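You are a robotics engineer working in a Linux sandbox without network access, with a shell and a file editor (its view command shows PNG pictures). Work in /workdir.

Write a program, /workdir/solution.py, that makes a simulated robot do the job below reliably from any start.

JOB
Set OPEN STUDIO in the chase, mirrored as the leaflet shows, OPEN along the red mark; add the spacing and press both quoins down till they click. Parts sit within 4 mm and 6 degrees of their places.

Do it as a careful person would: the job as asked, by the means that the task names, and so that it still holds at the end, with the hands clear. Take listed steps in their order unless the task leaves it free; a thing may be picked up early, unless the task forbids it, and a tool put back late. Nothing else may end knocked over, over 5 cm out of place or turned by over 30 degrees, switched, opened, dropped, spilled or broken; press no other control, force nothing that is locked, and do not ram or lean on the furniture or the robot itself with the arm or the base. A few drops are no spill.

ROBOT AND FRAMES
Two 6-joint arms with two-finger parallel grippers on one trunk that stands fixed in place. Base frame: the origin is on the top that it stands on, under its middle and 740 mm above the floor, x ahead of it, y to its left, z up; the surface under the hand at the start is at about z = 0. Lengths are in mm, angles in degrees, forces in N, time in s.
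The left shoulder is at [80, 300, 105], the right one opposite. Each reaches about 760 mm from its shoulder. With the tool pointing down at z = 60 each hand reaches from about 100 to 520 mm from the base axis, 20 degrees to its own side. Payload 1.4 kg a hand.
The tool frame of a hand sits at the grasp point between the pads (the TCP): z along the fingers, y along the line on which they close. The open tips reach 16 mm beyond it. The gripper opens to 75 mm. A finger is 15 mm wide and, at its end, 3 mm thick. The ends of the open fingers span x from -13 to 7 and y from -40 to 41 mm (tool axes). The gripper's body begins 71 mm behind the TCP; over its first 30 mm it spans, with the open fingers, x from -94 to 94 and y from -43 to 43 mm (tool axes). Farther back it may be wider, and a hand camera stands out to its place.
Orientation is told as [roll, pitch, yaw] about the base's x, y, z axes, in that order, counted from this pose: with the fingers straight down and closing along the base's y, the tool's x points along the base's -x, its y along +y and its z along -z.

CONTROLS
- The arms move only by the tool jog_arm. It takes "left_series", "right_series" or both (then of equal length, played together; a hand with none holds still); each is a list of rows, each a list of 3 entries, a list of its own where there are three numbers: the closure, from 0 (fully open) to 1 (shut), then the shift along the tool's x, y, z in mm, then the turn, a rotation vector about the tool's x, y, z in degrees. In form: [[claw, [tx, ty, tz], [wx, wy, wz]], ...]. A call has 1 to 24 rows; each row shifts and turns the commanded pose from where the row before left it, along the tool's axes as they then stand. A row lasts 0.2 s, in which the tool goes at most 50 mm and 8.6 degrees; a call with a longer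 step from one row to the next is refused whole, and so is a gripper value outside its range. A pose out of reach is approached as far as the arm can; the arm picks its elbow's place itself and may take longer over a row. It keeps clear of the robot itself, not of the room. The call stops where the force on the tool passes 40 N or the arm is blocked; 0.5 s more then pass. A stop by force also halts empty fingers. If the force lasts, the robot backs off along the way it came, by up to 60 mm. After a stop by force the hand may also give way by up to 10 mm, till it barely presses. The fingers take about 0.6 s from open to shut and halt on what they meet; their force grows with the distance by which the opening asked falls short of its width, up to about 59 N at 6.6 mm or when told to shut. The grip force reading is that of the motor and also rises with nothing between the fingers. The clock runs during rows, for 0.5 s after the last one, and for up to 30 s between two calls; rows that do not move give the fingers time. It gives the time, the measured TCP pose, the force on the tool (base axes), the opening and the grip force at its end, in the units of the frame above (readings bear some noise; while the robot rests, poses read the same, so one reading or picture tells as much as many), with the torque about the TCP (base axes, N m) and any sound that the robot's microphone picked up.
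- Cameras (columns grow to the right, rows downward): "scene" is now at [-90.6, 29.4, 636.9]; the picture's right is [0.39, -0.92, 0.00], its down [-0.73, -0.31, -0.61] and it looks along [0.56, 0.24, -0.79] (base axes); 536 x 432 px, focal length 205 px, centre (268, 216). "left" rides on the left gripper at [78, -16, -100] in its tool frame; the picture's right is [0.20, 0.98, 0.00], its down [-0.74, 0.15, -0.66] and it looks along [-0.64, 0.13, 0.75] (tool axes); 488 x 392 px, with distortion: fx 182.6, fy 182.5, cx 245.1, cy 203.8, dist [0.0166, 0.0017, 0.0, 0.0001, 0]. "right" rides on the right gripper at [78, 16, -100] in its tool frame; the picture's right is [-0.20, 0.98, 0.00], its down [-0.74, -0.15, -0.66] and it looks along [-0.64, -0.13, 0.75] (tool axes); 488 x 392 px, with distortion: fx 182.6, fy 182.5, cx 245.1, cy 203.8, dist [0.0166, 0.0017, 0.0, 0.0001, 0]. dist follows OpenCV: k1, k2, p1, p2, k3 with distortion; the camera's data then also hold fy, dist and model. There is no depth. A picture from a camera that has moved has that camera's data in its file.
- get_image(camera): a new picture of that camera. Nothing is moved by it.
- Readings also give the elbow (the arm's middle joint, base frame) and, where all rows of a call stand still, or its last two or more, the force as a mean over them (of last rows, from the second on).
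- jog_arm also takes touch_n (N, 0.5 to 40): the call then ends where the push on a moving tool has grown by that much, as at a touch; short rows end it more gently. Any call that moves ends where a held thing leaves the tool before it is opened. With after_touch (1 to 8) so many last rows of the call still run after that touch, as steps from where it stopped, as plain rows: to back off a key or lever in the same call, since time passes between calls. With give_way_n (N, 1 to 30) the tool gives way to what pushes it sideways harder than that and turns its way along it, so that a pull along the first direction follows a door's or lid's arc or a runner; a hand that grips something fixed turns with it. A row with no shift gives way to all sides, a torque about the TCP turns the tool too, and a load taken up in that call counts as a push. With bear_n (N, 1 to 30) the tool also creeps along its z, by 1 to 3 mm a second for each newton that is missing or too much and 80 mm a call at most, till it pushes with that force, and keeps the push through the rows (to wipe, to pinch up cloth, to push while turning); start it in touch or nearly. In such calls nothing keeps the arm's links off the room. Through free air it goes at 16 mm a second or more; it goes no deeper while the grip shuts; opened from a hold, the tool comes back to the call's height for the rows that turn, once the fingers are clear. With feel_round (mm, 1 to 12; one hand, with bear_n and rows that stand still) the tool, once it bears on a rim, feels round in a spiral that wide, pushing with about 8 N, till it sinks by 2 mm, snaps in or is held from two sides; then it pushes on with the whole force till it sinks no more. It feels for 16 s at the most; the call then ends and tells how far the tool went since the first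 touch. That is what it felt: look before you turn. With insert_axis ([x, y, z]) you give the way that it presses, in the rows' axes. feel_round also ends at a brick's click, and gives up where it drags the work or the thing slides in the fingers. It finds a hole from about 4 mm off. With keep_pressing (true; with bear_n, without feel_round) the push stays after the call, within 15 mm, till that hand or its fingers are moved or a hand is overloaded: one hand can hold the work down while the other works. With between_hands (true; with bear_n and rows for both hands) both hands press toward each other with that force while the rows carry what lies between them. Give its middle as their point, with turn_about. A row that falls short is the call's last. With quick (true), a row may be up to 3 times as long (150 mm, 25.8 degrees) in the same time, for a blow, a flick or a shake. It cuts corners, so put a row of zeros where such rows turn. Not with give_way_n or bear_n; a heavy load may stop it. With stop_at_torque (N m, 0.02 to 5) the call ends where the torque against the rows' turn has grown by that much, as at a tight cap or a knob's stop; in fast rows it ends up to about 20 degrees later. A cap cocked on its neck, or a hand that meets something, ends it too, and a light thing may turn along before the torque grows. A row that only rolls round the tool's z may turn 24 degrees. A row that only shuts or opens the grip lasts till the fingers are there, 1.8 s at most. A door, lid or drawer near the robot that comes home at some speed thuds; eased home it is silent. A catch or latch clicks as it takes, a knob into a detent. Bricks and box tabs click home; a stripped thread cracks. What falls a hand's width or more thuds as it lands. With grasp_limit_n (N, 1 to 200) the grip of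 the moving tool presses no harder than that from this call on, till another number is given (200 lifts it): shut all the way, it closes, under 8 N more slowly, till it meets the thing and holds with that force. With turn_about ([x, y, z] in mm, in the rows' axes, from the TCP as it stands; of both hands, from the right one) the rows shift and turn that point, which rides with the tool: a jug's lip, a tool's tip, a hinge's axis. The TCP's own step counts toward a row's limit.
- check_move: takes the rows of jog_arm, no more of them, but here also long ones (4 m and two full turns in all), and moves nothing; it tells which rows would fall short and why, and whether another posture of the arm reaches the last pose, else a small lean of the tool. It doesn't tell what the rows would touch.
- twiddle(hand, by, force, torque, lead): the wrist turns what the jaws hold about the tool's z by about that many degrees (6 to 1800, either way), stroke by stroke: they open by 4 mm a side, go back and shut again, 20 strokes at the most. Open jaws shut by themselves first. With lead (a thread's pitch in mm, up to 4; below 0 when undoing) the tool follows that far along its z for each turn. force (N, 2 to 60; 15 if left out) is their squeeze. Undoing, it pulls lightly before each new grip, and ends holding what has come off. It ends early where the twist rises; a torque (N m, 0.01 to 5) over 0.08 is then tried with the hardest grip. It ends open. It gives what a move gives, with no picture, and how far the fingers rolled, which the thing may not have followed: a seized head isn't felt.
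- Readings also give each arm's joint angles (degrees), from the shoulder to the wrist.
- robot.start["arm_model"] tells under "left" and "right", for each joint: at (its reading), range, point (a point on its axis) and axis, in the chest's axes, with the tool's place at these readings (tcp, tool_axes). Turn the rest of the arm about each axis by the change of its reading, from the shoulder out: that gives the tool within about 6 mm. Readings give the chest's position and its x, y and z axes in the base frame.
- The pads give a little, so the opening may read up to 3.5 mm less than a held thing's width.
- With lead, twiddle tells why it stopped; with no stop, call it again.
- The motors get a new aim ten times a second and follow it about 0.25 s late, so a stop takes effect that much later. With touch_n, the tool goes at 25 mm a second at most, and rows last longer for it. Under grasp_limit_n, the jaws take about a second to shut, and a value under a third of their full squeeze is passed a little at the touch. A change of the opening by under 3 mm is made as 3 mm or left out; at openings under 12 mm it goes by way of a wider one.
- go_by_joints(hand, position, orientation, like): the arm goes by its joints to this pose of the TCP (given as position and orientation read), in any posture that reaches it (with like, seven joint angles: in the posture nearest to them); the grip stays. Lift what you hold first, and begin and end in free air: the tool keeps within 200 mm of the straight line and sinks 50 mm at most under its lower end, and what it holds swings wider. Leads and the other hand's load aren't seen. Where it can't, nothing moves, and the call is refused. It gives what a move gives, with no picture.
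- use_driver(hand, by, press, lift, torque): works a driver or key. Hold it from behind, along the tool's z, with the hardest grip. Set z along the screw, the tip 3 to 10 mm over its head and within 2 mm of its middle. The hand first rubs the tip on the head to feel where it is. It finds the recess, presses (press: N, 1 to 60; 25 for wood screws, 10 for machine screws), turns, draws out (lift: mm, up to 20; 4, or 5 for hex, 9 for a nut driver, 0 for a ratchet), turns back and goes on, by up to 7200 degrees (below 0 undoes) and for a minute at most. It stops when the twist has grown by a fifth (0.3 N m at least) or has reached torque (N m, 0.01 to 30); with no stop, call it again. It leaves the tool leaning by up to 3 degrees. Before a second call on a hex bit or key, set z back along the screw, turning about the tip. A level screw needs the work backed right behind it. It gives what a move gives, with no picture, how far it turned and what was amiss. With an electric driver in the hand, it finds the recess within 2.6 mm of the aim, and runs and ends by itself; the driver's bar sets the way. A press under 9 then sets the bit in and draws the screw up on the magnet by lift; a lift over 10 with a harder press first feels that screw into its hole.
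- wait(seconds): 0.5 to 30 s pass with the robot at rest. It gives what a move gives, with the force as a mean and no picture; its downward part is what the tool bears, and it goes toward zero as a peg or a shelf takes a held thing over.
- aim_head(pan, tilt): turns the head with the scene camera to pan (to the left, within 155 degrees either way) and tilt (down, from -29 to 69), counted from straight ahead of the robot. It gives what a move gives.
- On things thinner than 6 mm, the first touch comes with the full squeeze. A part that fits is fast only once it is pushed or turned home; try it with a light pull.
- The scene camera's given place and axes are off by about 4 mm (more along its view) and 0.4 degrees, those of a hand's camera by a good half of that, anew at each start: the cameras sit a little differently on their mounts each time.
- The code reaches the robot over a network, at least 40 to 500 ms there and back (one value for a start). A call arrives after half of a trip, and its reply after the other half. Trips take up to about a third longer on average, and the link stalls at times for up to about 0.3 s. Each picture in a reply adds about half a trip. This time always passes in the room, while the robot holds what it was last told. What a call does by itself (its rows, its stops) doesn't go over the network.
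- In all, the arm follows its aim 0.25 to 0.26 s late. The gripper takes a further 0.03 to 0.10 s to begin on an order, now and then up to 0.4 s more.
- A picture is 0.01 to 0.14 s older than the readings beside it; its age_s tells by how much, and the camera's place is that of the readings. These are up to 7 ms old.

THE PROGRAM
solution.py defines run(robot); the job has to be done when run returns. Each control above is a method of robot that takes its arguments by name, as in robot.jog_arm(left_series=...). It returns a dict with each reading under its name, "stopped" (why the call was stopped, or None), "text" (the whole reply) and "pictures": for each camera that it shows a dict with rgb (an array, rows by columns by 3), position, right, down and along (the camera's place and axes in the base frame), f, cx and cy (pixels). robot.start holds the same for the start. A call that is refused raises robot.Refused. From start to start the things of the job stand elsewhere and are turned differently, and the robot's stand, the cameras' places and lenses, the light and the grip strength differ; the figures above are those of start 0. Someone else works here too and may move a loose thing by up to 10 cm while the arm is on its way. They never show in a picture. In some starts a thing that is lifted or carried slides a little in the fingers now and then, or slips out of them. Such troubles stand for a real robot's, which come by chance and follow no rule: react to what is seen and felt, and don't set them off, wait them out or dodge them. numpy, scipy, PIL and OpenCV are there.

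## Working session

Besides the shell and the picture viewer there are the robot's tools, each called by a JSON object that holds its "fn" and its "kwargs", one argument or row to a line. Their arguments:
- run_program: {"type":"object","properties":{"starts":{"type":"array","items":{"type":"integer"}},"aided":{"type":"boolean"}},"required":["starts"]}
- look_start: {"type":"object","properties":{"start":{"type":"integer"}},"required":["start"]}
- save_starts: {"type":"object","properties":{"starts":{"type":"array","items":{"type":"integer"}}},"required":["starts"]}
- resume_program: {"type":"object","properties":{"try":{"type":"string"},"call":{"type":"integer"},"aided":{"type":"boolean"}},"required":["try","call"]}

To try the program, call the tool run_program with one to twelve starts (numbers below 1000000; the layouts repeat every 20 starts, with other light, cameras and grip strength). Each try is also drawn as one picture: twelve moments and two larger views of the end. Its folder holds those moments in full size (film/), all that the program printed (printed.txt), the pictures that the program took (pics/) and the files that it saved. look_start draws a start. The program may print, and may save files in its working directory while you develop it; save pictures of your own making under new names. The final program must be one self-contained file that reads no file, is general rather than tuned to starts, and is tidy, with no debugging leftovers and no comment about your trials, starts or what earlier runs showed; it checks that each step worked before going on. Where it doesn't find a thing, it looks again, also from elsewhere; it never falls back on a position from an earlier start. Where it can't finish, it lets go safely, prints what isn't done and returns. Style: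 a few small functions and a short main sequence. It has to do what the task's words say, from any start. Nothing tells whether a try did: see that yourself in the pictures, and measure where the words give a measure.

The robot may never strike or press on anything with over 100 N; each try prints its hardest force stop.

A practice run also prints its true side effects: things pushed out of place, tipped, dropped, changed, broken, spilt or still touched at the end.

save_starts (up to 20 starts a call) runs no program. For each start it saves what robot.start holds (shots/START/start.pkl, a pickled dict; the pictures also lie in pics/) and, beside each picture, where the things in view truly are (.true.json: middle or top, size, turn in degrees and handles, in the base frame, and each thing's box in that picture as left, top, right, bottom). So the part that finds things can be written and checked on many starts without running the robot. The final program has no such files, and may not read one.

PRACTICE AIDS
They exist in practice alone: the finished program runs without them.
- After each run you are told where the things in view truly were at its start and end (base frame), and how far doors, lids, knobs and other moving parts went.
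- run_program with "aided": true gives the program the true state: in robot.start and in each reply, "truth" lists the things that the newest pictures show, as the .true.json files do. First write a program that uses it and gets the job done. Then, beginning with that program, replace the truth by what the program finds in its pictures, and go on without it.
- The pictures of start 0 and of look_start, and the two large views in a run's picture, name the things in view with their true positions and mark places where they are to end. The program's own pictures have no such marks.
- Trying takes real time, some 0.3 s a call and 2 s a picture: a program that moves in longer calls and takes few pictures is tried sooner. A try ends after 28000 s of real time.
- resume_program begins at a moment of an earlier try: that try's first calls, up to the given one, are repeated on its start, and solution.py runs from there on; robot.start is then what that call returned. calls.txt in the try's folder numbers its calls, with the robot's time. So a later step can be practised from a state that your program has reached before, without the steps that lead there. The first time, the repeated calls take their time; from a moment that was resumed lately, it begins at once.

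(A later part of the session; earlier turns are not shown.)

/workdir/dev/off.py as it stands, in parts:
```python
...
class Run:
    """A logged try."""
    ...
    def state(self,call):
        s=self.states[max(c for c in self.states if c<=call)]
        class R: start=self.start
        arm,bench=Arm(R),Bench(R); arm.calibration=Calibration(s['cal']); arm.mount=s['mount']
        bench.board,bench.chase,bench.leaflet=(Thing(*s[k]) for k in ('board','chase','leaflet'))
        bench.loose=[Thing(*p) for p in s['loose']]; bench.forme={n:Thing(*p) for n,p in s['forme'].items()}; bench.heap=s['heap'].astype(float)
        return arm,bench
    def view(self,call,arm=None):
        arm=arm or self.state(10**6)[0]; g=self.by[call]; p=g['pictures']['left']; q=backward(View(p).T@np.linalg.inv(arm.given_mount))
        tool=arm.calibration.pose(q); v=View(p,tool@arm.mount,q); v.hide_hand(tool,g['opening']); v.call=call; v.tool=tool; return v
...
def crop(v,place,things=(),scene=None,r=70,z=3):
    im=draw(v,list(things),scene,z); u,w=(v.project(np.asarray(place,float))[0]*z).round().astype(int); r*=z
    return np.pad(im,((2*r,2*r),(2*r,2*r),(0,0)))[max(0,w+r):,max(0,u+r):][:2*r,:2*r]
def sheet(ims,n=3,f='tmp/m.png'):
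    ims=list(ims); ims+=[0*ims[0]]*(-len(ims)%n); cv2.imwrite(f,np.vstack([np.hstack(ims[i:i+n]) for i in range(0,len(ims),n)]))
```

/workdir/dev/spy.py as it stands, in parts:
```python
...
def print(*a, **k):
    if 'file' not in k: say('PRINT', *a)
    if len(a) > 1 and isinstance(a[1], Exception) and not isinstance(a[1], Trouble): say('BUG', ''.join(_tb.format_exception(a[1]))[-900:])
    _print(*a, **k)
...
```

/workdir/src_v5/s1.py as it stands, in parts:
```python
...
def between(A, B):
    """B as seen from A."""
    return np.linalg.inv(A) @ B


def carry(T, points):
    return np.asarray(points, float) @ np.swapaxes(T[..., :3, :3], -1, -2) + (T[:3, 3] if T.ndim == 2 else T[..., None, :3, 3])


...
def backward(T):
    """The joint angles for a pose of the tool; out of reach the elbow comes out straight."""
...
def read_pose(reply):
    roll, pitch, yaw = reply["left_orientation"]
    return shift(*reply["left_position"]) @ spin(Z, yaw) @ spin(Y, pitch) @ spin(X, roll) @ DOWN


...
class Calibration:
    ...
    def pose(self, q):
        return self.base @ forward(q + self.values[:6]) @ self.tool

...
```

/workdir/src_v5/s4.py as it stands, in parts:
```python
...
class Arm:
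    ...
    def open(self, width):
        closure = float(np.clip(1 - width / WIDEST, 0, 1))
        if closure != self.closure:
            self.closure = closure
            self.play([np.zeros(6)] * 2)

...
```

```bash
cd /workdir; grep -n "SET 6" runs/027_start47/log.txt; awk '/SET 6/{f=1} f' runs/027_start47/log.txt | grep -v "move calls" | cut -c1-220 | head -120
```

```text
59:[593 c412 r755] SET 6 reglet refusals 0
[593 c412 r755] SET 6 reglet refusals 0
[593 c413 r757]   pick reglet [207.6  14.1  18.2] y45 t0 s0.93 cost 1.4 spare 12 lean 0 pad [0. 0. 0.]
[608 c424 r768]   held 11.8/13 seen [-0.6  0.7  0.1] s0.87
[618 c434 r781]   stop 0 after 0.0 slid [-0.5 -0.   0.1] s0.82
[634 c447 r803]   offset [-0.2 -8.4 -0.2] s0.81
[634 c447 r803]   push 6 1 [-0.2 -8.4 -0.2]
[650 c461 r817]   closed [-0.7  0.8 -0.2]
[650 c461 r817] SET 7 S refusals 0
[650 c480 r821]   pick S [378.6 344.9  20.6] y-125 t0 s0.88 cost 0.4 spare 12 lean 0 pad [ 0.   0.  -1.2]
[664 c488 r832]   held 40.9/42 seen [-0.4 -0.7 -0. ] s0.88
[670 c497 r842]   stop 0 after 0.0 slid [1.6 0.1 0.1] s0.62
[682 c506 r857]   offset [ 0.1 -8.7 -0.6] s0.89
[682 c506 r857] SET 8 T refusals 0
[682 c507 r859]   pick T [380.7  36.   20.6] y165 t0 s0.87 cost 0.8 spare 12 lean 10 pad [ 0.   0.  -1.2]
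[697 c517 r872]   held 40.9/42 seen [-0.5  0.5 -0. ] s0.84
[702 c523 r881]   stop 0 after 0.0 slid [ 1.3 -1.9 -0.4] s0.68
[717 c534 r898]   offset [ 0.4 -8.3  0.2] s0.91
[717 c534 r898] SET 9 U refusals 0
[717 c535 r906]   pick U [653.9 316.8  20.5] y-73 t0 s0.90 cost 5.6 spare 12 lean 30 pad [  0. -17.   5.]
[740 c549 r920]   held 27.9/29 seen [-1.   3.   0.1] s0.80
[748 c555 r933]   stop 0 after 0.0 slid [1.2 0.1 0. ] s0.48
[760 c564 r951]   offset [ -8.8 -12.1   2.1] s0.73
[760 c564 r951]   push 9 0 [ -8.8 -12.1   2.1]
[779 c579 r967]   closed [ 0.1 -8.7 -0.6] [ 0.4 -8.3  0.2] [-0.8 -9.6  3.8]
[779 c579 r967] SET 10 D refusals 0
[779 c580 r968]   pick D [530.9 398.7  20.6] y-135 t0 s0.87 cost 1.4 spare 12 lean 20 pad [0. 0. 5.]
[798 c592 r981]   held 40.9/42 seen [-1.4 -0.1  0. ] s0.78
[803 c597 r989]     chase [ 1.4  1.7 -0.  -0.  -0.  -0.3] [328.7 200.7   9.6] y-134.9 t0.2
[803 c598 r989]   stop 0 after 0.0 slid [1.6 0.2 0.2] s0.70
[818 c609 r1006]   offset [-0.2 -9.  -0.8] s0.83
[818 c609 r1006] SET 11 I refusals 0
[818 c610 r1008]   pick I [490.1 254.9  20.6] y45 t0 s0.86 cost 0.9 spare 12 lean 10 pad [ 2.5  0.  -1.2]
[831 c619 r1018]   held 40.9/42 seen [ 1.5  0.4 -0. ] s0.76
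[836 c625 r1026]   stop 1 after 0.0 slid [ 2.5  0.1 -0.5] s0.64
[850 c636 r1045]   offset [ -1.4 -10.    1. ] s0.86
[850 c636 r1045] SET 12 O refusals 0
[850 c637 r1047]   pick O [439.5  96.6  20.6] y89 t0 s0.89 cost 0.8 spare 12 lean 10 pad [ 0.   0.  -1.2]
[871 c651 r1064]   held 41.1/42 seen [-1.8  0.2  0. ] s0.88
[879 c658 r1077]     chase [-1.7 -1.2 -0.   0.  -0.   0.4] [329.2 202.    9.6] y-134.2 t0.3
[879 c659 r1078]   stop 0 after 0.0 slid [-2.1 -0.5  0.8] s0.69
[894 c671 r1096]     chase [ 2.2  1.2 -0.   0.  -0.  -0.2] [328.6 199.5   9.6] y-134.4 t0.3
[894 c671 r1096]   offset [-0.7 -9.1 -0.3] s0.74
[894 c671 r1096]   push 7 1 [ 0.1 -8.7 -0.6]
[909 c682 r1113]   push 8 1 [ 0.4 -8.3  0.2]
[927 c692 r1132]   push 9 1 [-0.8 -9.6  3.8]
[939 c702 r1147]   push 10 1 [-0.2 -9.  -0.8]
[956 c712 r1163]   push 11 1 [ -1.4 -10.    1. ]
[969 c722 r1176]   push 12 1 [-0.7 -9.1 -0.3]
[983 c735 r1191]     NOT THERE S [270.5 156.5  25.7] y-135 t0 s0.89 seen S [274.4 153.9  25.7] y-133 t0 s0.37 exp 113
[983 c735 r1192]     NOT THERE T [288.1 174.5  25.6] y-134 t0 s0.91 seen T [292.  174.9  25.7] y-131 t0 s0.43 exp 116
[991 c740 r1199]     chase [-1.5  1.3  0.   0.  -0.  -0.5] [330.1 201.2   9.6] y-134.9 t0.3
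[991 c740 r1199]     NOT THERE S [272.1 157.2  25.7] y-135 t0 s0.89 seen S [277.3 160.   25.7] y-136 t0 s0.43 exp 107
[995 c743 r1202]     NOT THERE S [272.1 156.8  25.7] y-135 t0 s0.89 seen S [274.6 160.2  25.7] y-136 t0 s0.40 exp 77
[995 c743 r1202] PRINT Setback: the S is not where it was put
[1039 c780 r1241] stock views [748, 751, 754, 757, 762, 765, 768, 771, 774, 777, 780]
[1045 c783 r1248]     NOT THERE T [291.1 174.3  25.6] y-134 t0 s0.45 seen T [293.2 173.3  25.6] y-132 t0 s0.33 exp 118
[1047 c786 r1249]     NOT THERE T [291.1 174.9  25.6] y-134 t0 s0.45 seen T [293.6 174.4  25.6] y-131 t0 s0.34 exp 115
[1054 c791 r1255]     NOT THERE T [291.8 174.1  25.6] y-134 t0 s0.45 seen T [291.1 175.4  25.6] y-133 t0 s0.37 exp 134
[1054 c791 r1259] candidates S 0.71; T 0.68
[1071 c798 r1288]   study S [264.3 164.1  25.6] y45 t0 s0.71 -> T [280.4 185.7  25.6] y-133 t0 s0.70
[1096 c805 r1315]   study T [280.4 185.1  25.7] y-134 t0 s0.68 -> S [264.  164.1  25.6] y45 t0 s0.79
[1096 c805 r1315] stock missing {}
[1096 c805 r1315] SET 8 T refusals 0
[1096 c806 r1324]   pick T [280.4 185.7  25.6] y-133 t0 s0.70 cost 6.8 spare 17 lean 0 pad [8.5 0.  5. ]
[1126 c815 r1338]   held 40.9/42 seen [-0.1  0.2 -0. ] s0.87
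[1143 c832 r1359] PRINT Setback: no room for the hand
[1197 c881 r1403] stock views [839, 842, 845, 848, 851, 854, 857, 860, 863, 866, 869, 872, 875, 878, 881]
[1197 c881 r1403]     chase [-2.2 -0.1 -0.  -0.  -0.   0.3] [330.4 201.9   9.5] y-134.5 t0.3
[1201 c884 r1408]     NOT THERE U [310.  194.   25.5] y-134 t0 s0.78 seen U [308.8 193.4  25.5] y-134 t0 s0.31 exp 155
[1201 c884 r1408]     NOT THERE D [330.2 214.3  25.5] y-135 t0 s0.82 seen D [329.  215.2  25.5] y-136 t0 s0.31 exp 142
[1201 c884 r1408]     NOT THERE I [344.6 228.8  25.5] y46 t0 s0.84 seen I [346.2 234.4  25.5] y47 t0 s0.32 exp 113
[1201 c884 r1408]     NOT THERE O [361.  245.3  25.5] y-134 t0 s0.88 seen O [359.7 247.2  25.5] y-136 t0 s0.33 exp 140
[1203 c887 r1410]     NOT THERE U [310.  194.1  25.5] y-134 t0 s0.78 seen U [308.7 193.7  25.5] y-134 t0 s0.31 exp 135
[1203 c887 r1410]     NOT THERE D [330.2 214.4  25.5] y-135 t0 s0.82 seen D [327.6 216.9  25.5] y-135 t0 s0.38 exp 145
[1203 c887 r1410]     NOT THERE I [344.6 228.9  25.5] y46 t0 s0.84 seen I [346.1 234.4  25.5] y48 t0 s0.36 exp 115
[1203 c887 r1410]     NOT THERE O [361.  245.4  25.5] y-134 t0 s0.88 seen O [361.  248.5  25.5] y-135 t0 s0.38 exp 133
[1210 c892 r1415]     NOT THERE U [311.1 194.2  25.6] y-133 t0 s0.78 seen U [309.2 193.5  25.5] y-135 t0 s0.34 exp 144
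[1210 c892 r1415]     NOT THERE D [331.1 214.7  25.5] y-134 t0 s0.82 seen D [327.1 217.8  25.5] y-134 t0 s0.43 exp 161
[1210 c892 r1415]     NOT THERE I [345.3 229.3  25.5] y46 t0 s0.84 seen I [345.1 236.1  25.5] y44 t0 s0.41 exp 110
[1210 c892 r1415]     NOT THERE O [361.6 246.   25.5] y-134 t0 s0.88 seen O [360.5 249.5  25.5] y-137 t0 s0.40 exp 176
[1210 c892 r1423] candidates O 0.75; U 0.75; D 0.61
[1228 c900 r1452]   study D [340.7 230.6  25.6] y-136 t0 s0.61 -> None
[1228 c900 r1452] stock missing {'D': 1, 'I': 1}
[1228 c900 r1452] SET 8 T refusals 0
[1228 c901 r1465]   pick T [282.2 188.4  25.4] y-123 t0 s0.82 cost 0.4 spare 12 lean 0 pad [-8.5  0.  -1.2]
[1256 c909 r1473]   held 41.1/42 seen [ 0.7 -0.3 -0.1] s0.83
[1259 c915 r1478]   stop 0 after 0.0 slid [1.6 0.  0.1] s0.68
[1271 c924 r1493]   offset [-0.6 -7.9 -0.2] s0.81
[1271 c924 r1493] SET 9 U refusals 0
[1271 c925 r1496]   pick U [320.  210.9  25.5] y-134 t0 s0.75 cost 5.2 spare 12 lean 0 pad [0. 0. 5.]
[1287 c935 r1509]   held 0.0/29 seen [ 0.1 -0.4  0. ] s0.68
[1287 c935 r1509] PRINT Setback: the fingers missed the U
[1344 c982 r1562] stock views [941, 944, 947, 950, 953, 958, 961, 964, 967, 970, 973, 976, 979, 982]
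[1347 c985 r1576] candidates D 0.65; U 0.73
[1370 c994 r1605]   study D [339.8 229.9  25.8] y-134 t0 s0.65 -> D [339.5 230.5  25.7] y-134 t0 s0.61
[1396 c1003 r1632]   study U [318.9 209.3  25.8] y-135 t0 s0.73 -> U [318.6 209.7  25.6] y-134 t0 s0.78
[1396 c1003 r1632] stock missing {'I': 1}
[1396 c1003 r1632]   push 9 0 [-16.7  -3.    0. ]
[1396 c1003 r1632] SET 10 D refusals 0
[1396 c1004 r1646]   pick D [339.5 230.5  25.7] y-134 t0 s0.61 cost 22.7 spare 22 lean 22 pad [0. 0. 5.]
[1427 c1016 r1663]   held 42.3/42 seen [-0.3 -0.9  0. ] s0.72
[1430 c1021 r1669]     chase [ 2.3  0.6  0.   0.  -0.  -0.2] [328.6 200.5   9.7] y-134.7 t0.3
[1430 c1022 r1670]   stop 0 after 0.0 slid [-3.2 -0.   0.3] s0.54
[1441 c1030 r1692]   borne 5.599942173150069
[1451 c1036 r1714]     chase [-13.3   6.2  -0.   -0.   -0.   -2.2] [342.4 205.6   9.7] y-136.9 t0.3
[1451 c1036 r1714]     NOT THERE D [336.  225.7  25.7] y-137 t0 s0.00 seen D [334.8 221.1  25.7] y-136 t0 s0.29 exp 127
[1455 c1040 r1718]     NOT THERE D [334.4 226.2  25.7] y-137 t0 s0.00 seen D [334.  222.   25.7] y-136 t0 s0.30 exp 128
[1463 c1044 r1724]     NOT THERE D [336.3 226.   25.7] y-137 t0 s0.00 seen D [335.3 221.4  25.8] y-136 t0 s0.40 exp 173
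[1466 c1047 r1727]     NOT THERE D [336.6 226.3  25.7] y-137 t0 s0.00 seen D [334.6 221.2  25.7] y-135 t0 s0.39 exp 147
[1466 c1047 r1727] PRINT Setback: the D is not where it was put
[1519 c1090 r1771] stock views [1052, 1055, 1058, 1061, 1066, 1069, 1072, 1075, 1078, 1081, 1084, 1087, 1090]
[1519 c1090 r1773]     NOT THERE O [371.  258.6  25.6] y46 t0 s0.68 seen O [368.  251.8  25.5] y42 t0 s0.20 exp 549
[1524 c1093 r1777]     NOT THERE O [371.  258.6  25.6] y46 t0 s0.68 seen O [370.  250.7  25.6] y43 t0 s0.22 exp 148
[1526 c1096 r1779]     NOT THERE O [371.  258.6  25.6] y46 t0 s0.68 seen O [368.7 252.7  25.5] y43 t0 s0.21 exp 194
[1531 c1099 r1783]     NOT THERE O [371.  258.6  25.6] y46 t0 s0.68 seen O [368.2 251.   25.6] y43 t0 s0.25 exp 169
[1537 c1103 r1788]     NOT THERE reglet [347.9 186.8  23.4] y-137 t0 s0.71 seen reglet [353.5 197.7  23.3] y-139 t0 s0.56 exp 127
[1537 c1103 r1788]     NOT THERE U [331.  213.9  25.7] y-137 t0 s0.78 seen U [330.  216.6  25.6] y-136 t0 s0.28 exp 160
[1540 c1106 r1791]     NOT THERE reglet [348.4 187.1  23.4] y-137 t0 s0.71 seen reglet [355.  198.3  23.4] y-138 t0 s0.51 exp 114
[1540 c1106 r1792]     NOT THERE U [331.3 214.   25.7] y-137 t0 s0.78 seen U [332.1 216.9  25.7] y-137 t0 s0.22 exp 189
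[1544 c1109 r1795]     NOT THERE reglet [348.8 186.5  23.5] y-138 t0 s0.71 seen reglet [354.4 197.1  23.3] y-139 t0 s0.70 exp 173
```

```bash
cd /workdir; for s in 56 58 48 89; do echo "== $s"; grep -v "move calls" runs/027_start$s/log.txt | grep -B9 -A5 "PRINT Setback" | cut -c1-190; done
```

```text
== 56
[428 c432 r585]   push 2 0 [ -6.8 -13.9  -1. ]
[448 c446 r604]     chase [ 1.5 -3.1  0.  -0.  -0.   0.3] [302.5 262.5   9.4] y124.8 t0.3
[448 c446 r604]   closed [ 0.4 -7.4 -0.1] [ 1.2 -7.9  0.2] [  1.  -16.2  -0.2]
[448 c446 r604] SET 3 E refusals 0
[448 c477 r610]   pick E [497.7 416.3  20.5] y33 t0 s0.84 cost 3.9 spare 12 lean 20 pad [ 0. 17.  5.]
[468 c485 r621]   held 22.8/24 seen [ 0.9  1.7 -0. ] s0.83
[481 c494 r640]     chase [-2.2 -0.3  0.  -0.   0.   0. ] [303.9 260.8   9.5] y124.8 t0.2
[481 c495 r640]   stop 0 after 0.0 slid [  9.1  -3.7 -12.4] s0.47
[506 c508 r678]   borne 5.497021147974166
[513 c512 r689] PRINT Setback: something is in the way
[572 c555 r746] stock views [519, 522, 525, 528, 531, 534, 537, 540, 543, 546, 549, 552, 555]
[572 c555 r749]     NOT THERE E [497.5 418.2  20.5] y33 t0 s0.83 seen E [491.9 412.6  20.3] y44 t0 s0.32 exp 480
[577 c558 r753]     NOT THERE E [497.5 418.2  20.5] y33 t0 s0.83 seen E [487.7 417.   20.5] y42 t0 s0.38 exp 164
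[580 c561 r757]     NOT THERE E [497.5 418.2  20.5] y33 t0 s0.83 seen E [488.1 416.1  20.5] y41 t0 s0.36 exp 184
[582 c564 r759]     NOT THERE E [497.5 418.2  20.5] y33 t0 s0.83 seen E [491.3 414.1  20.5] y45 t0 s0.38 exp 164
--
[1418 c1268 r1619]   stop 0 after 0.0 slid [-0.2 -0.1 -0.2] s0.81
[1431 c1277 r1635]   offset [ 0.1 -6.9 -0.1] s0.60
[1431 c1277 r1635]   push 13 1 [ 0.1 -6.9 -0.1]
[1449 c1291 r1654]   closed [-0.6  1.  -0. ]
[1449 c1291 r1654] TIGHTEN
[1451 c1294 r1657]   tight [-0.3  0.4  0.6] [-0.6  0.3 -0.1] [-0.6  1.1 -0.2] [ 0.1  0.9 -0.1]
[1451 c1294 r1657] SET 14 long quoin refusals 0
[1451 c1295 r1659]   pick long quoin [148.2  80.5  19.7] y45 t0 s0.91 cost 1.6 spare 12 lean 0 pad [0.  0.  6.1]
[1465 c1303 r1670]   held 0.0/16 seen [-2.1  0.3  0. ] s0.78
[1465 c1303 r1670] PRINT Setback: the fingers missed the long quoin
[1527 c1348 r1720] stock views [1309, 1312, 1315, 1318, 1324, 1327, 1330, 1333, 1336, 1339, 1342, 1345, 1348]
[1532 c1351 r1728] candidates long quoin 0.90
[1545 c1357 r1740]   study long quoin [216.5  32.9  19.4] y43 t0 s0.90 -> long quoin [216.2  32.6  19.7] y43 t0 s0.87
[1545 c1357 r1740] stock missing {}
[1545 c1357 r1740] TIGHTEN
--
[1552 c1360 r1746] SET 14 long quoin refusals 0
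[1552 c1361 r1748]   pick long quoin [216.2  32.6  19.7] y43 t0 s0.87 cost 1.5 spare 12 lean 0 pad [0.  0.  6.1]
[1573 c1375 r1763]   held 15.4/16 seen [-0.3 -0.4  0. ] s0.78
[1579 c1381 r1772]   stop 0 after 0.0 slid [-0.7 -1.9  0.2] s0.81
[1591 c1389 r1782]   offset [2.9 0.5 0.3] s0.84
[1591 c1389 r1782] PRESS 14
[1591 c1389 r1782]   push 14 0 [2.9 0.5 0.3]
[1634 c1415 r1835]   push 14 0 [2.6 0.9 0.6]
[1682 c1446 r1890]   push 14 0 [2.3 0.8 0.7]
[1726 c1473 r1942] PRINT Setback: the long quoin does not click
[1789 c1520 r1998] stock views [1478, 1481, 1484, 1487, 1490, 1493, 1496, 1499, 1502, 1505, 1508, 1511, 1514, 1517, 1520]
[1794 c1523 r2004] stock missing {}
[1794 c1523 r2004] PRESS 14
[1794 c1523 r2004]   push 14 0 [ 2.5 -0.3 -0. ]
[1841 c1553 r2054]   push 14 0 [ 1.5 -0.1 -0. ]
== 58
[1085 c797 r1291]   push 8 1 [-0.9 -9.7 -0.4]
[1104 c808 r1310]   push 9 1 [-0.8 -9.6  2.9]
[1122 c818 r1327]   push 10 1 [-0.4 -8.3 -0.3]
[1140 c828 r1345]   push 11 1 [ -3.6 -15.5   5.5]
[1151 c837 r1357]   push 12 1 [-0.9 -9.5  0.5]
[1172 c856 r1375]     chase [-1.8 -1.5  0.   0.  -0.   0.2] [332.4 204.2   9.4] y-134.7 t0.3
[1172 c856 r1375]     NOT THERE S [274.8 160.2  25.5] y-135 t0 s0.87 seen S [277.7 157.8  25.5] y-134 t0 s0.38 exp 121
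[1180 c861 r1382]     NOT THERE S [276.  160.8  25.5] y-136 t0 s0.87 seen S [279.5 162.2  25.5] y-135 t0 s0.38 exp 114
[1182 c864 r1383]     NOT THERE S [275.7 160.   25.5] y-135 t0 s0.87 seen S [277.7 162.4  25.5] y-136 t0 s0.42 exp 84
[1182 c864 r1383] PRINT Setback: the S is not where it was put
[1227 c900 r1419] stock views [869, 872, 875, 878, 882, 885, 888, 891, 894, 897, 900]
[1233 c903 r1425]     NOT THERE T [295.1 176.2  25.5] y-135 t0 s0.46 seen T [294.8 176.9  25.5] y-133 t0 s0.38 exp 116
[1235 c906 r1427]     NOT THERE T [295.6 177.5  25.4] y-135 t0 s0.46 seen T [295.5 178.2  25.4] y-133 t0 s0.39 exp 116
[1242 c911 r1432]     NOT THERE T [296.  176.9  25.5] y-135 t0 s0.46 seen T [294.  177.6  25.4] y-135 t0 s0.42 exp 139
[1242 c911 r1436] candidates S 0.72; T 0.67
== 48
[688 c419 r905]   push 4 1 [ 0.5 -9.3 -1. ]
[707 c435 r922]   push 5 1 [-1.1 -9.4  0.4]
[724 c448 r939]   closed [-0.7  0.4 -0.2] [-0.2  0.4 -0.4] [-0.7  0.1  0.8] [-1.   0.5  0. ] [-0.6  0.9 -1.1] [-1.2  0.6  1. ]
[724 c448 r939] SET 6 reglet refusals 0
[724 c449 r940]   pick reglet [234.1 -28.1  18.1] y97 t0 s0.62 cost 1.7 spare 12 lean 10 pad [0. 0. 5.]
[734 c454 r947]     NOT THERE reglet [234.1 -28.1  18.1] y97 t0 s0.62 seen reglet [231.9 -10.7  18.2] y97 t0 s0.07 exp 233
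[740 c458 r953]     NOT THERE reglet [234.1 -28.1  18.1] y97 t0 s0.62 seen reglet [232.  -16.   18.1] y99 t0 s0.06 exp 271
[744 c461 r956]     NOT THERE reglet [234.1 -28.1  18.1] y97 t0 s0.62 seen reglet [236.1 -49.6  18.1] y95 t0 s0.09 exp 243
[748 c464 r959]     NOT THERE reglet [234.1 -28.1  18.1] y97 t0 s0.62 seen reglet [234.5 -28.6  18.1] y96 t0 s0.04 exp 220
[748 c464 r959] PRINT Setback: the reglet is not where it was
[808 c506 r1005] stock views [470, 473, 476, 479, 482, 485, 488, 491, 494, 497, 500, 503, 506]
[813 c509 r1020] candidates reglet 0.88
[830 c515 r1035]   study reglet [275.5   6.5  17.9] y96 t0 s0.88 -> reglet [273.8   6.6  18.3] y95 t0 s0.89
[830 c515 r1035] stock missing {}
[830 c515 r1035] SET 6 reglet refusals 0
--
[1430 c958 r1670]   offset [-0.3 -8.  -0.8] s0.80
[1430 c958 r1670]   push 13 1 [-0.3 -8.  -0.8]
[1449 c972 r1688]   closed [ 0.6  0.6 -0.2]
[1449 c972 r1688] TIGHTEN
[1451 c976 r1692]   tight [-0.4  0.2 -0.1] [ 0.6  0.8 -0.6] [ 0.2  0.8 -1.2] [ 0.5  0.6 -0. ]
[1451 c976 r1692] SET 14 long quoin refusals 8
[1451 c1007 r1700]   pick long quoin [154.   77.7  20.4] y44 t0 s0.75 cost 1.6 spare 12 lean 0 pad [0.  0.  6.1]
[1477 c1016 r1715]   held 15.4/16 seen [ 1.6 -0.4  0. ] s0.77
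[1478 c1017 r1717]    ! stopped in row 4 (left hand): the held thing left the tool; the commanded pose is now the measured one {'stopped in row 4 (left hand)': 'the held thing left the tool;
[1478 c1017 r1717] PRINT Setback: the arm was stopped: stopped in row 4 (left hand): the held thing left the tool; the commanded pose is now the measured one
[1538 c1060 r1763] stock views [1023, 1026, 1029, 1032, 1036, 1039, 1042, 1045, 1048, 1051, 1054, 1057, 1060]
[1542 c1063 r1769] candidates long quoin 0.82
[1554 c1069 r1780]   study long quoin [149.9  83.   19.5] y41 t0 s0.82 -> long quoin [149.   82.7  19.7] y41 t0 s0.84
[1554 c1069 r1780] stock missing {}
[1554 c1069 r1780] TIGHTEN
== 89
[201 c108 r319] feet [ 0.6  0.3  0.6 -3.1  1.5 -1.5 -3.4  8.6 -3.6  0.2 -1.   0.   1.1 -0.8 -2.7 -0.1 -0.3  0. ] chase [276.3 280.7   9.1] y47 t0 s0.71
[201 c108 r319] SET 0 blank refusals 0
[201 c142 r339]   pick blank [363.4 439.2   9.1] y171 t0 s0.81 cost 0.2 spare 12 lean 0 pad [0. 0. 0.]
[239 c153 r354]   held 18.5/20 seen [-0.7  0.9 -0. ] s0.79
[245 c190 r371]   pick blank [363.9 438.3   9.1] y170 t0 s0.79 cost 0.4 spare 12 lean 0 pad [0. 0. 0.]
[263 c194 r377]     NOT THERE blank [363.9 438.3   9.1] y170 t0 s0.79 seen blank [364.4 438.    9.1] y170 t0 s0.05 exp 51
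[267 c198 r380]     NOT THERE blank [363.9 438.3   9.1] y170 t0 s0.79 seen blank [363.9 438.    9.1] y170 t0 s0.04 exp 51
[271 c201 r383]     NOT THERE blank [363.9 438.3   9.1] y170 t0 s0.79 seen blank [364.6 438.1   9.1] y170 t0 s0.05 exp 69
[276 c204 r388]     NOT THERE blank [363.9 438.3   9.1] y170 t0 s0.79 seen blank [364.  438.3   9.1] y170 t0 s0.04 exp 70
[276 c204 r388] PRINT Setback: the blank is not where it was
[333 c245 r437] stock views [209, 212, 215, 218, 221, 224, 227, 230, 233, 236, 239, 242, 245]
[333 c245 r452] candidates blank 0.78
[357 c251 r470]   study blank [411.8 469.8   9. ] y-8 t0 s0.78 -> blank [413.3 468.8  10. ] y-175 t90 s0.77
[357 c251 r470] stock missing {}
[357 c251 r470] SET 0 blank refusals 0
--
[469 c424 r575] SET 1 O refusals 0
[469 c486 r594]   pick O [441.1 411.6  20.6] y-135 t0 s0.81 cost 0.6 spare 12 lean 10 pad [ 0.   0.  -1.2]
[507 c498 r606]   held 41.0/42 seen [-0.8  0.3 -0. ] s0.75
[513 c504 r617]   stop 1 after 0.0 slid [0.7 0.1 0.6] s0.66
[529 c515 r640]   offset [ 0.1 -8.4 -0.2] s0.70
[529 c515 r640] SET 2 P refusals 0
[529 c546 r658]   pick P [570.3 359.6  20.7] y78 t0 s0.84 cost 5.3 spare 17 lean 41 pad [0. 0. 5.]
[562 c557 r675]   held 41.8/42 seen [ 0.5 -0.   0. ] s0.81
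[564 c558 r678]    ! stopped in row 4 (left hand): the held thing left the tool; the commanded pose is now the measured one {'stopped in row 4 (left hand)': 'the held thing left the tool; th
[564 c558 r678] PRINT Setback: the arm was stopped: stopped in row 4 (left hand): the held thing left the tool; the commanded pose is now the measured one
[624 c600 r736] stock views [564, 567, 570, 573, 576, 579, 582, 585, 588, 591, 594, 597, 600]
[631 c603 r746] candidates P 0.85
[631 c603 r746] stock missing {}
[631 c603 r746] SET 2 P refusals 0
[631 c634 r756]   pick P [571.5 360.6  20.4] y69 t0 s0.85 cost 2.8 spare 12 lean 30 pad [0. 0. 5.]
--
[735 c716 r864]   held 23.0/24 seen [-0.9 -1.3 -0. ] s0.82
[744 c723 r878]   stop 2 after 4.7 slid [-0.2  0.  -0.1] s0.65
[761 c765 r905]   pick E [308.  490.   11.5] y0 t0 s0.00 cost 0.3 spare 12 lean 0 pad [-8.   0.  -1.2]
[792 c778 r921]   held 41.0/42 seen [-0.1  0.5 -0. ] s0.74
[798 c785 r931]   stop 0 after 0.0 slid [ 0.2 -0.  -0.1] s0.67
[820 c800 r957]   offset [ 0.2 -8.9  0. ] s0.76
[820 c800 r957] SET 4 N refusals 0
[820 c831 r966]   pick N [ 189.8 -120.8   18.7] y4 t12 s0.73 cost 3.2 spare 17 lean 10 pad [11.5  0.  -1.2]
[855 c844 r988]   held 43.5/42 seen [ 0.2 -1.1  0.1] s0.83
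[855 c844 r988] PRINT Setback: the fingers missed the N
[923 c889 r1043] stock views [851, 854, 857, 860, 865, 868, 871, 874, 877, 880, 883, 886, 889]
[931 c892 r1052] candidates N 0.82
[931 c892 r1052] stock missing {}
[931 c892 r1052] SET 4 N refusals 0
[931 c935 r1074]   pick N [ 191.1 -122.9   14.8] y-177 t10 s0.82 cost 6.7 spare 12 lean 24 pad [0. 0. 5.]
```

```bash
cd /workdir; cat > tmp/r6.py <<'E'
exec(open('dev/off.py').read())
ims=[]
for name,cs in ('027_start47',(671,735,740)),('027_start58',(None,856,861)):
    R=Run(name)
    if cs[0] is None: cs=(max(c for c in R.by if c<790),)+cs[1:]
    for c in cs:
        arm,bench=R.state(c); v=R.view(c,arm); ims.append(crop(v,bench.chase.place,[],None,r=130,z=2))
    lo,hi=cs[0],cs[1]
    arm,bench=R.state(lo)
    print(name)
    for n,k,r in R.calls:
        if lo<n<lo+46:
            T=between(bench.chase.T,arm.calibration.pose(backward(read_pose(r))))
            print(n,'tip',carry(T,(0,0,16)),'z',T[:3,2].round(2).tolist(),'y',T[:3,1].round(2).tolist(),'F',np.array(r['left_wrist_force'])@bench.chase.T[:3,:3],len(k['left_series']))
sheet(ims,3)
E
python tmp/r6.py; cat src/s4.py
```

```text
027_start47
673 tip [-47.6 -18.5  70.4] z [-0.16, -0.0, -0.99] y [0.0, -1.0, 0.0] F [1.5 0.2 0.1] 2
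675 tip [ 70.7 -47.3  43. ] z [-0.0, -0.0, -1.0] y [-0.0, -1.0, 0.0] F [0.1 0.6 0.2] 10
676 tip [ 71.8 -48.1  36.5] z [-0.0, 0.0, -1.0] y [-0.0, -1.0, -0.0] F [-0.1  1.   1.4] 2
677 tip [ 73.  -47.5  35.5] z [0.0, 0.0, -1.0] y [-0.0, -1.0, -0.0] F [-0.8 -0.8 -0.3] 2
678 tip [ 72.7 -46.5  36. ] z [0.0, -0.0, -1.0] y [-0.0, -1.0, 0.0] F [ 0.1 -1.3 -1.1] 2
679 tip [ 72.2 -44.1  25.2] z [0.0, 0.01, -1.0] y [-0.0, -1.0, -0.01] F [-0.1  0.7  7.2] 10
680 tip [ 72.7 -42.4  24.9] z [-0.0, -0.04, -1.0] y [-0.01, -1.0, 0.04] F [-0.2 -4.1  7.4] 10
681 tip [ 72.3 -43.   25.1] z [-0.01, -0.02, -1.0] y [-0.01, -1.0, 0.02] F [-1.3  0.5  7.6] 3
682 tip [ 71.1 -37.4  40.3] z [-0.01, -0.0, -1.0] y [-0.0, -1.0, 0.0] F [ 0.1 -0.1 -0.6] 3
685 tip [ 44.9 -65.2  44.1] z [0.01, 0.01, -1.0] y [-0.53, 0.85, 0.0] F [ 0.1 -0.6 -0.3] 24
686 tip [ 47.  -44.6  45.1] z [0.01, 0.01, -1.0] y [-0.01, 1.0, 0.01] F [-0.2 -0.1 -0.1] 8
687 tip [ 48.3 -46.2  36.5] z [0.0, -0.0, -1.0] y [0.0, 1.0, -0.0] F [-0.5  0.2  0.6] 2
688 tip [ 47.3 -46.8  36. ] z [-0.0, -0.01, -1.0] y [0.0, 1.0, -0.01] F [-0.3  1.3 -0.2] 2
689 tip [ 46.6 -45.4  28.2] z [-0.0, 0.0, -1.0] y [0.0, 1.0, 0.0] F [1.5 0.8 9.8] 10
690 tip [ 45.1 -41.   27.9] z [-0.01, -0.03, -1.0] y [-0.01, 1.0, -0.03] F [ 0.5 -2.9  9.9] 10
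691 tip [ 45.  -41.4  28. ] z [-0.01, -0.01, -1.0] y [-0.0, 1.0, -0.01] F [ 0.2 -1.   9.6] 3
692 tip [ 44.3 -38.8  41.4] z [-0.01, -0.0, -1.0] y [-0.0, 1.0, -0.0] F [ 0.2 -1.4 -1.2] 3
696 tip [ 21.9 -47.1  45. ] z [-0.24, 0.01, -0.97] y [-0.0, 1.0, 0.01] F [-0.6 -0.1  1.5] 4
697 tip [ 18.1 -49.4  35.4] z [-0.26, -0.0, -0.97] y [-0.0, 1.0, -0.0] F [ 0.7 -3.3 -2.3] 2
698 tip [ 18.7 -48.6  35.4] z [-0.26, -0.0, -0.97] y [0.0, 1.0, -0.0] F [ 0.2 -1.6 -0.6] 2
699 tip [ 18.1 -47.   20.6] z [-0.26, 0.0, -0.96] y [0.0, 1.0, 0.0] F [-0.  -1.1  1.5] 10
700 tip [ 16.5 -35.4  19.7] z [-0.27, -0.02, -0.96] y [-0.0, 1.0, -0.02] F [ 0.3 -2.5  0.2] 10
701 tip [ 16.2 -38.6  20. ] z [-0.27, -0.01, -0.96] y [-0.0, 1.0, -0.01] F [0.4 1.1 0.3] 3
702 tip [ 16.4 -38.6  42.4] z [-0.27, -0.01, -0.96] y [-0.0, 1.0, -0.0] F [-0.2 -0.1 -1.4] 3
705 tip [  6.7 -65.3  41. ] z [-0.25, 0.0, -0.97] y [-0.51, -0.85, 0.13] F [ 0.3 -0.1 -1.1] 24
706 tip [ -7.1 -47.4  44. ] z [-0.25, 0.01, -0.97] y [-0.01, -1.0, -0.0] F [ 1.1 -0.3 -0.9] 8
707 tip [ -9.7 -45.7  38. ] z [-0.26, 0.01, -0.97] y [0.0, -1.0, -0.01] F [ 0.2 -0.2 -0.6] 2
708 tip [ -9.1 -46.8  35.3] z [-0.26, 0.0, -0.97] y [0.0, -1.0, -0.0] F [-0.3  0.7  1. ] 2
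709 tip [ -9.1 -46.6  19. ] z [-0.26, -0.0, -0.97] y [0.01, -1.0, 0.0] F [ 0.3 -0.8  0.5] 10
710 tip [ -8.5 -34.4  16.6] z [-0.26, -0.01, -0.97] y [0.0, -1.0, 0.01] F [-0.2 -2.5 -0.5] 10
711 tip [ -8.4 -38.2  17.7] z [-0.26, -0.01, -0.97] y [0.01, -1.0, 0.01] F [0.2 2.  0.8] 3
712 tip [ -8.9 -38.9  40.2] z [-0.26, -0.01, -0.97] y [0.01, -1.0, 0.01] F [ 1.1  0.2 -1.6] 3
715 tip [-31.7 -48.   44.6] z [-0.02, 0.0, -1.0] y [0.0, -1.0, -0.0] F [ 0.8 -1.4 -0.6] 4
716 tip [-31.2 -47.5  38.3] z [0.01, 0.0, -1.0] y [0.0, -1.0, -0.0] F [0.1 0.7 0.5] 2
027_start58
789 tip [-47.2 -19.2  77.6] z [-0.19, 0.01, -0.98] y [0.01, -1.0, -0.01] F [-0.6 -0.6 -0.7] 2
791 tip [ 48.3 -50.4  54.8] z [-0.04, 0.02, -1.0] y [-0.53, 0.85, 0.04] F [-0.4 -2.1 -0.4] 24
792 tip [ 71.8 -43.6  45.2] z [-0.0, 0.01, -1.0] y [-0.01, 1.0, 0.01] F [0.1 1.1 1.4] 8
793 tip [ 71.8 -45.9  36.4] z [0.0, 0.0, -1.0] y [0.01, 1.0, 0.0] F [0.7 1.3 1.3] 2
794 tip [ 73.  -45.1  24.9] z [-0.0, 0.0, -1.0] y [0.0, 1.0, 0.0] F [0.3 0.2 6.2] 10
795 tip [ 72.7 -43.6  24.8] z [-0.0, -0.04, -1.0] y [-0.0, 1.0, -0.04] F [ 0.8 -3.6  7.8] 10
796 tip [ 73.  -43.5  25. ] z [-0.01, -0.02, -1.0] y [-0.0, 1.0, -0.02] F [ 0.7 -0.3  6.4] 3
797 tip [ 72.4 -39.8  42.4] z [-0.01, -0.01, -1.0] y [0.0, 1.0, -0.01] F [-0.4 -0.2 -1.1] 3
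800 tip [ 60.9 -65.2  43.6] z [0.01, 0.0, -1.0] y [-0.53, -0.85, -0.01] F [ 1.9 -4.2 -1.7] 24
801 tip [ 46.6 -47.   42.9] z [0.01, 0.0, -1.0] y [-0.01, -1.0, -0.0] F [ 0.8  0.4 -0.8] 8
802 tip [ 46.5 -45.9  36.9] z [0.0, 0.01, -1.0] y [0.0, -1.0, -0.01] F [-1.  -0.6  1.1] 2
803 tip [ 45.5 -46.6  36.8] z [0.0, 0.0, -1.0] y [0.01, -1.0, -0.0] F [-0.3  0.4 -0.2] 2
804 tip [ 45.9 -48.3  35.4] z [0.0, -0.0, -1.0] y [-0.0, -1.0, 0.0] F [-0.3  0.6 -0.3] 2
805 tip [ 44.6 -48.9  25.2] z [-0.0, 0.0, -1.0] y [-0.0, -1.0, -0.0] F [-1.3  0.5  6.8] 10
806 tip [ 46.3 -44.8  24.9] z [0.0, -0.04, -1.0] y [-0.01, -1.0, 0.04] F [-0.7 -3.1  6.9] 10
807 tip [ 45.4 -45.4  25.1] z [-0.0, -0.03, -1.0] y [-0.01, -1.0, 0.03] F [-0.6  0.2  6.7] 3
808 tip [ 43.3 -42.3  39. ] z [-0.01, -0.01, -1.0] y [-0.01, -1.0, 0.01] F [-0.5 -0.5 -1. ] 3
811 tip [ 16.9 -67.   45. ] z [-0.21, -0.01, -0.98] y [-0.52, 0.85, 0.1] F [-1.6  3.4  0.9] 24
812 tip [ 20.5 -47.2  45.1] z [-0.25, 0.01, -0.97] y [-0.01, 1.0, 0.01] F [-0.9  0.2 -0.3] 8
813 tip [ 18.6 -48.2  37.6] z [-0.26, 0.01, -0.97] y [0.0, 1.0, 0.0] F [-0.6  0.1 -0.5] 2
814 tip [ 18.8 -48.3  35.9] z [-0.26, -0.0, -0.97] y [0.0, 1.0, -0.0] F [-1.1 -0.4 -0.7] 2
815 tip [ 18.6 -47.2  20. ] z [-0.26, 0.0, -0.97] y [0.0, 1.0, 0.0] F [-0.2 -0.5 -0.6] 10
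816 tip [ 15.8 -33.9  19.2] z [-0.27, -0.01, -0.96] y [0.0, 1.0, -0.01] F [-0.1 -1.5  0.6] 10
817 tip [ 15.6 -38.   19.2] z [-0.27, -0.01, -0.96] y [-0.0, 1.0, -0.01] F [-0.2 -0.9 -0.2] 3
818 tip [ 15.  -40.   42.3] z [-0.27, -0.01, -0.96] y [-0.0, 1.0, -0.01] F [-0.2 -0.1 -0.3] 3
821 tip [  7.2 -64.8  38.7] z [-0.24, 0.0, -0.97] y [-0.51, -0.85, 0.13] F [ 0.6 -1.2 -0.3] 24
822 tip [ -6.1 -45.5  42.4] z [-0.25, 0.01, -0.97] y [-0.01, -1.0, -0.0] F [ 0.1 -2.2 -0.2] 8
823 tip [-10.5 -44.1  38.5] z [-0.26, 0.01, -0.97] y [0.01, -1.0, -0.01] F [0.9 0.7 1.1] 2
824 tip [ -9.6 -46.3  35.4] z [-0.26, -0.0, -0.97] y [0.0, -1.0, 0.0] F [ 0.6 -2.4 -0.5] 2
825 tip [-10.2 -46.   19.3] z [-0.26, -0.0, -0.97] y [0.0, -1.0, 0.0] F [-0.1 -0.3  1. ] 10
826 tip [ -8.4 -34.5  16.2] z [-0.25, -0.01, -0.97] y [-0.0, -1.0, 0.01] F [ 0.6 -1.4 -0.3] 10
827 tip [ -8.6 -38.3  15.8] z [-0.26, -0.01, -0.97] y [0.0, -1.0, 0.01] F [-0.3  2.  -0.2] 3
828 tip [ -7.9 -40.8  39. ] z [-0.26, -0.01, -0.97] y [0.0, -1.0, 0.01] F [ 0.3  0.4 -0.4] 3
831 tip [-34.9 -52.7  44.6] z [-0.01, 0.0, -1.0] y [-0.0, -1.0, -0.0] F [ 1.2 -1.3 -0.9] 4
832 tip [-33.  -52.5  38.5] z [-0.0, 0.0, -1.0] y [-0.0, -1.0, -0.0] F [ 0.5 -0.1  0.6] 2


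# ---------------------------------------------------------------- moving the arm

def line(A, B, n=25):
    d = untwist(between(A, B))
    return np.array([A @ twist(d * s) for s in np.linspace(0, 1, n)])


def steps_through(path):
    """The steps of the tool from one set of motor angles to the next."""
    aims = forward(path)
    return np.array([untwist(between(a, b)) for a, b in zip(aims, aims[1:])])


def lifted(T, height):
    return shift(z=height) @ T


class Arm:
    """The left arm. Its poses are true ones; the calibration turns them into what the motors read."""

    def __init__(self, robot):
        self.robot, self.calibration, self.closure, self.pad_give, self.sounds = robot, Calibration(), 0, 1, []
        self.mount = self.given_mount = between(read_pose(robot.start), View(robot.start["pictures"]["left"]).T)
        self.note(robot.start)

    def note(self, reply):
        self.reply, self.q, self.opening = reply, backward(read_pose(reply)), reply["left_gripper_width"]
        self.borne = reply["left_wrist_force"][Z] > 4.5
        self.sounds += [(sound, self.T[:3, 3]) for sound in re.findall("snap|click|pop", str(reply.get("heard")))]

    @property
    def T(self):
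        return self.calibration.pose(self.q)

    def play(self, steps, **options):
        """Whether the arm went through all the steps without falling short."""
        rows = [[self.closure, step[:3].tolist(), step[3:].tolist()] for step in steps]
        for i in range(0, len(rows), 24):
            try:
                self.note(self.robot.jog_arm(left_series=rows[i:i + 24], **options))
            except self.robot.Refused as refusal:
                raise Trouble("a move was refused: %s" % refusal)
            if self.reply["stopped"]:
                raise Trouble("the arm was stopped: %s" % self.reply["stopped"])
            if any("out of reach" in key for key in self.reply):
                return False
        return True

    def allows(self, path, skip=0):
        """Whether the robot, which keeps the hand off its own body, would let it go through up to 24 sets of motor angles."""
        rows = [[self.closure, step[:3].tolist(), step[3:].tolist()] for step in steps_through(np.r_[[self.q], path])]
        short = self.robot.check_move(left_series=rows).get("left hand would fall short", "")
        return all(int(row) <= skip for row in re.findall(r"\d+", short.split("(")[0]))

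    def follow(self, path, pace):
        """Moves through closely spaced motor angles, by about pace mm a row, slowly enough for the joints' give to keep up."""
        steps, give = steps_through(path), backward(self.calibration.pose(path)) - path
        rows = np.max([norm(steps[:, :3], axis=1) / pace, norm(steps[:, 3:], axis=1) / min(7, pace / 2),
                       np.abs(np.diff(give, axis=0)).max(1) / .6], 0)
        clock = np.r_[0, np.cumsum(rows + 1e-6)]
        ease = [.3, .6] if clock[-1] > 3 else []
        ticks = np.cumsum([0, *ease, *[1] * int(clock[-1] + 1), *ease[::-1]])
        path = np.array([np.interp(ticks / ticks[-1] * clock[-1], clock, angles) for angles in path.T]).T
        arrived = self.play([*steps_through(path)] + [np.zeros(6)] * (1 + bool(ease)))
        if not arrived and norm(steps_through(np.array([self.q, path[-1]]))) > 10:
            raise NoWay("the arm fell short")

    def move(self, T, pace=15, within=np.inf):
        """Goes straight to a pose, and corrects till it is within so many mm of it or is borne up by something."""
        for _ in range(8):
            self.follow(self.calibration.joints(line(self.T, T)), pace)
            miss = untwist(between(self.T, T))
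            if self.borne or max(norm(miss[:3]), norm(miss[3:])) < within:
                break

    def stroke(self, *poses):
        """Goes through poses without correcting, so that it presses gently where they lie beyond what it meets."""
        for A, B in zip((self.T, *poses), poses):
            self.follow(self.calibration.joints(line(A, B)), 5)

    def open(self, width):
        closure = float(np.clip(1 - width / WIDEST, 0, 1))
        if closure != self.closure:
            self.closure = closure
            self.play([np.zeros(6)] * 2)

    def look(self):
        picture = self.robot.get_image(camera="left")["pictures"]["left"]
        self.q = backward(View(picture).T @ np.linalg.inv(self.given_mount))
        view = View(picture, self.T @ self.mount, self.q)
        view.hide_hand(self.T, self.opening)
        return view


def polar(azimuth, radius, z, roll=0, lean=0):
    """A pose of the tool about the arm's base, leaning outward."""
    return shift(*SHOULDER[:2]) @ spin(Z, azimuth) @ shift(radius, 0, z) @ spin(Y, 180 - lean) @ spin(Z, roll)
```

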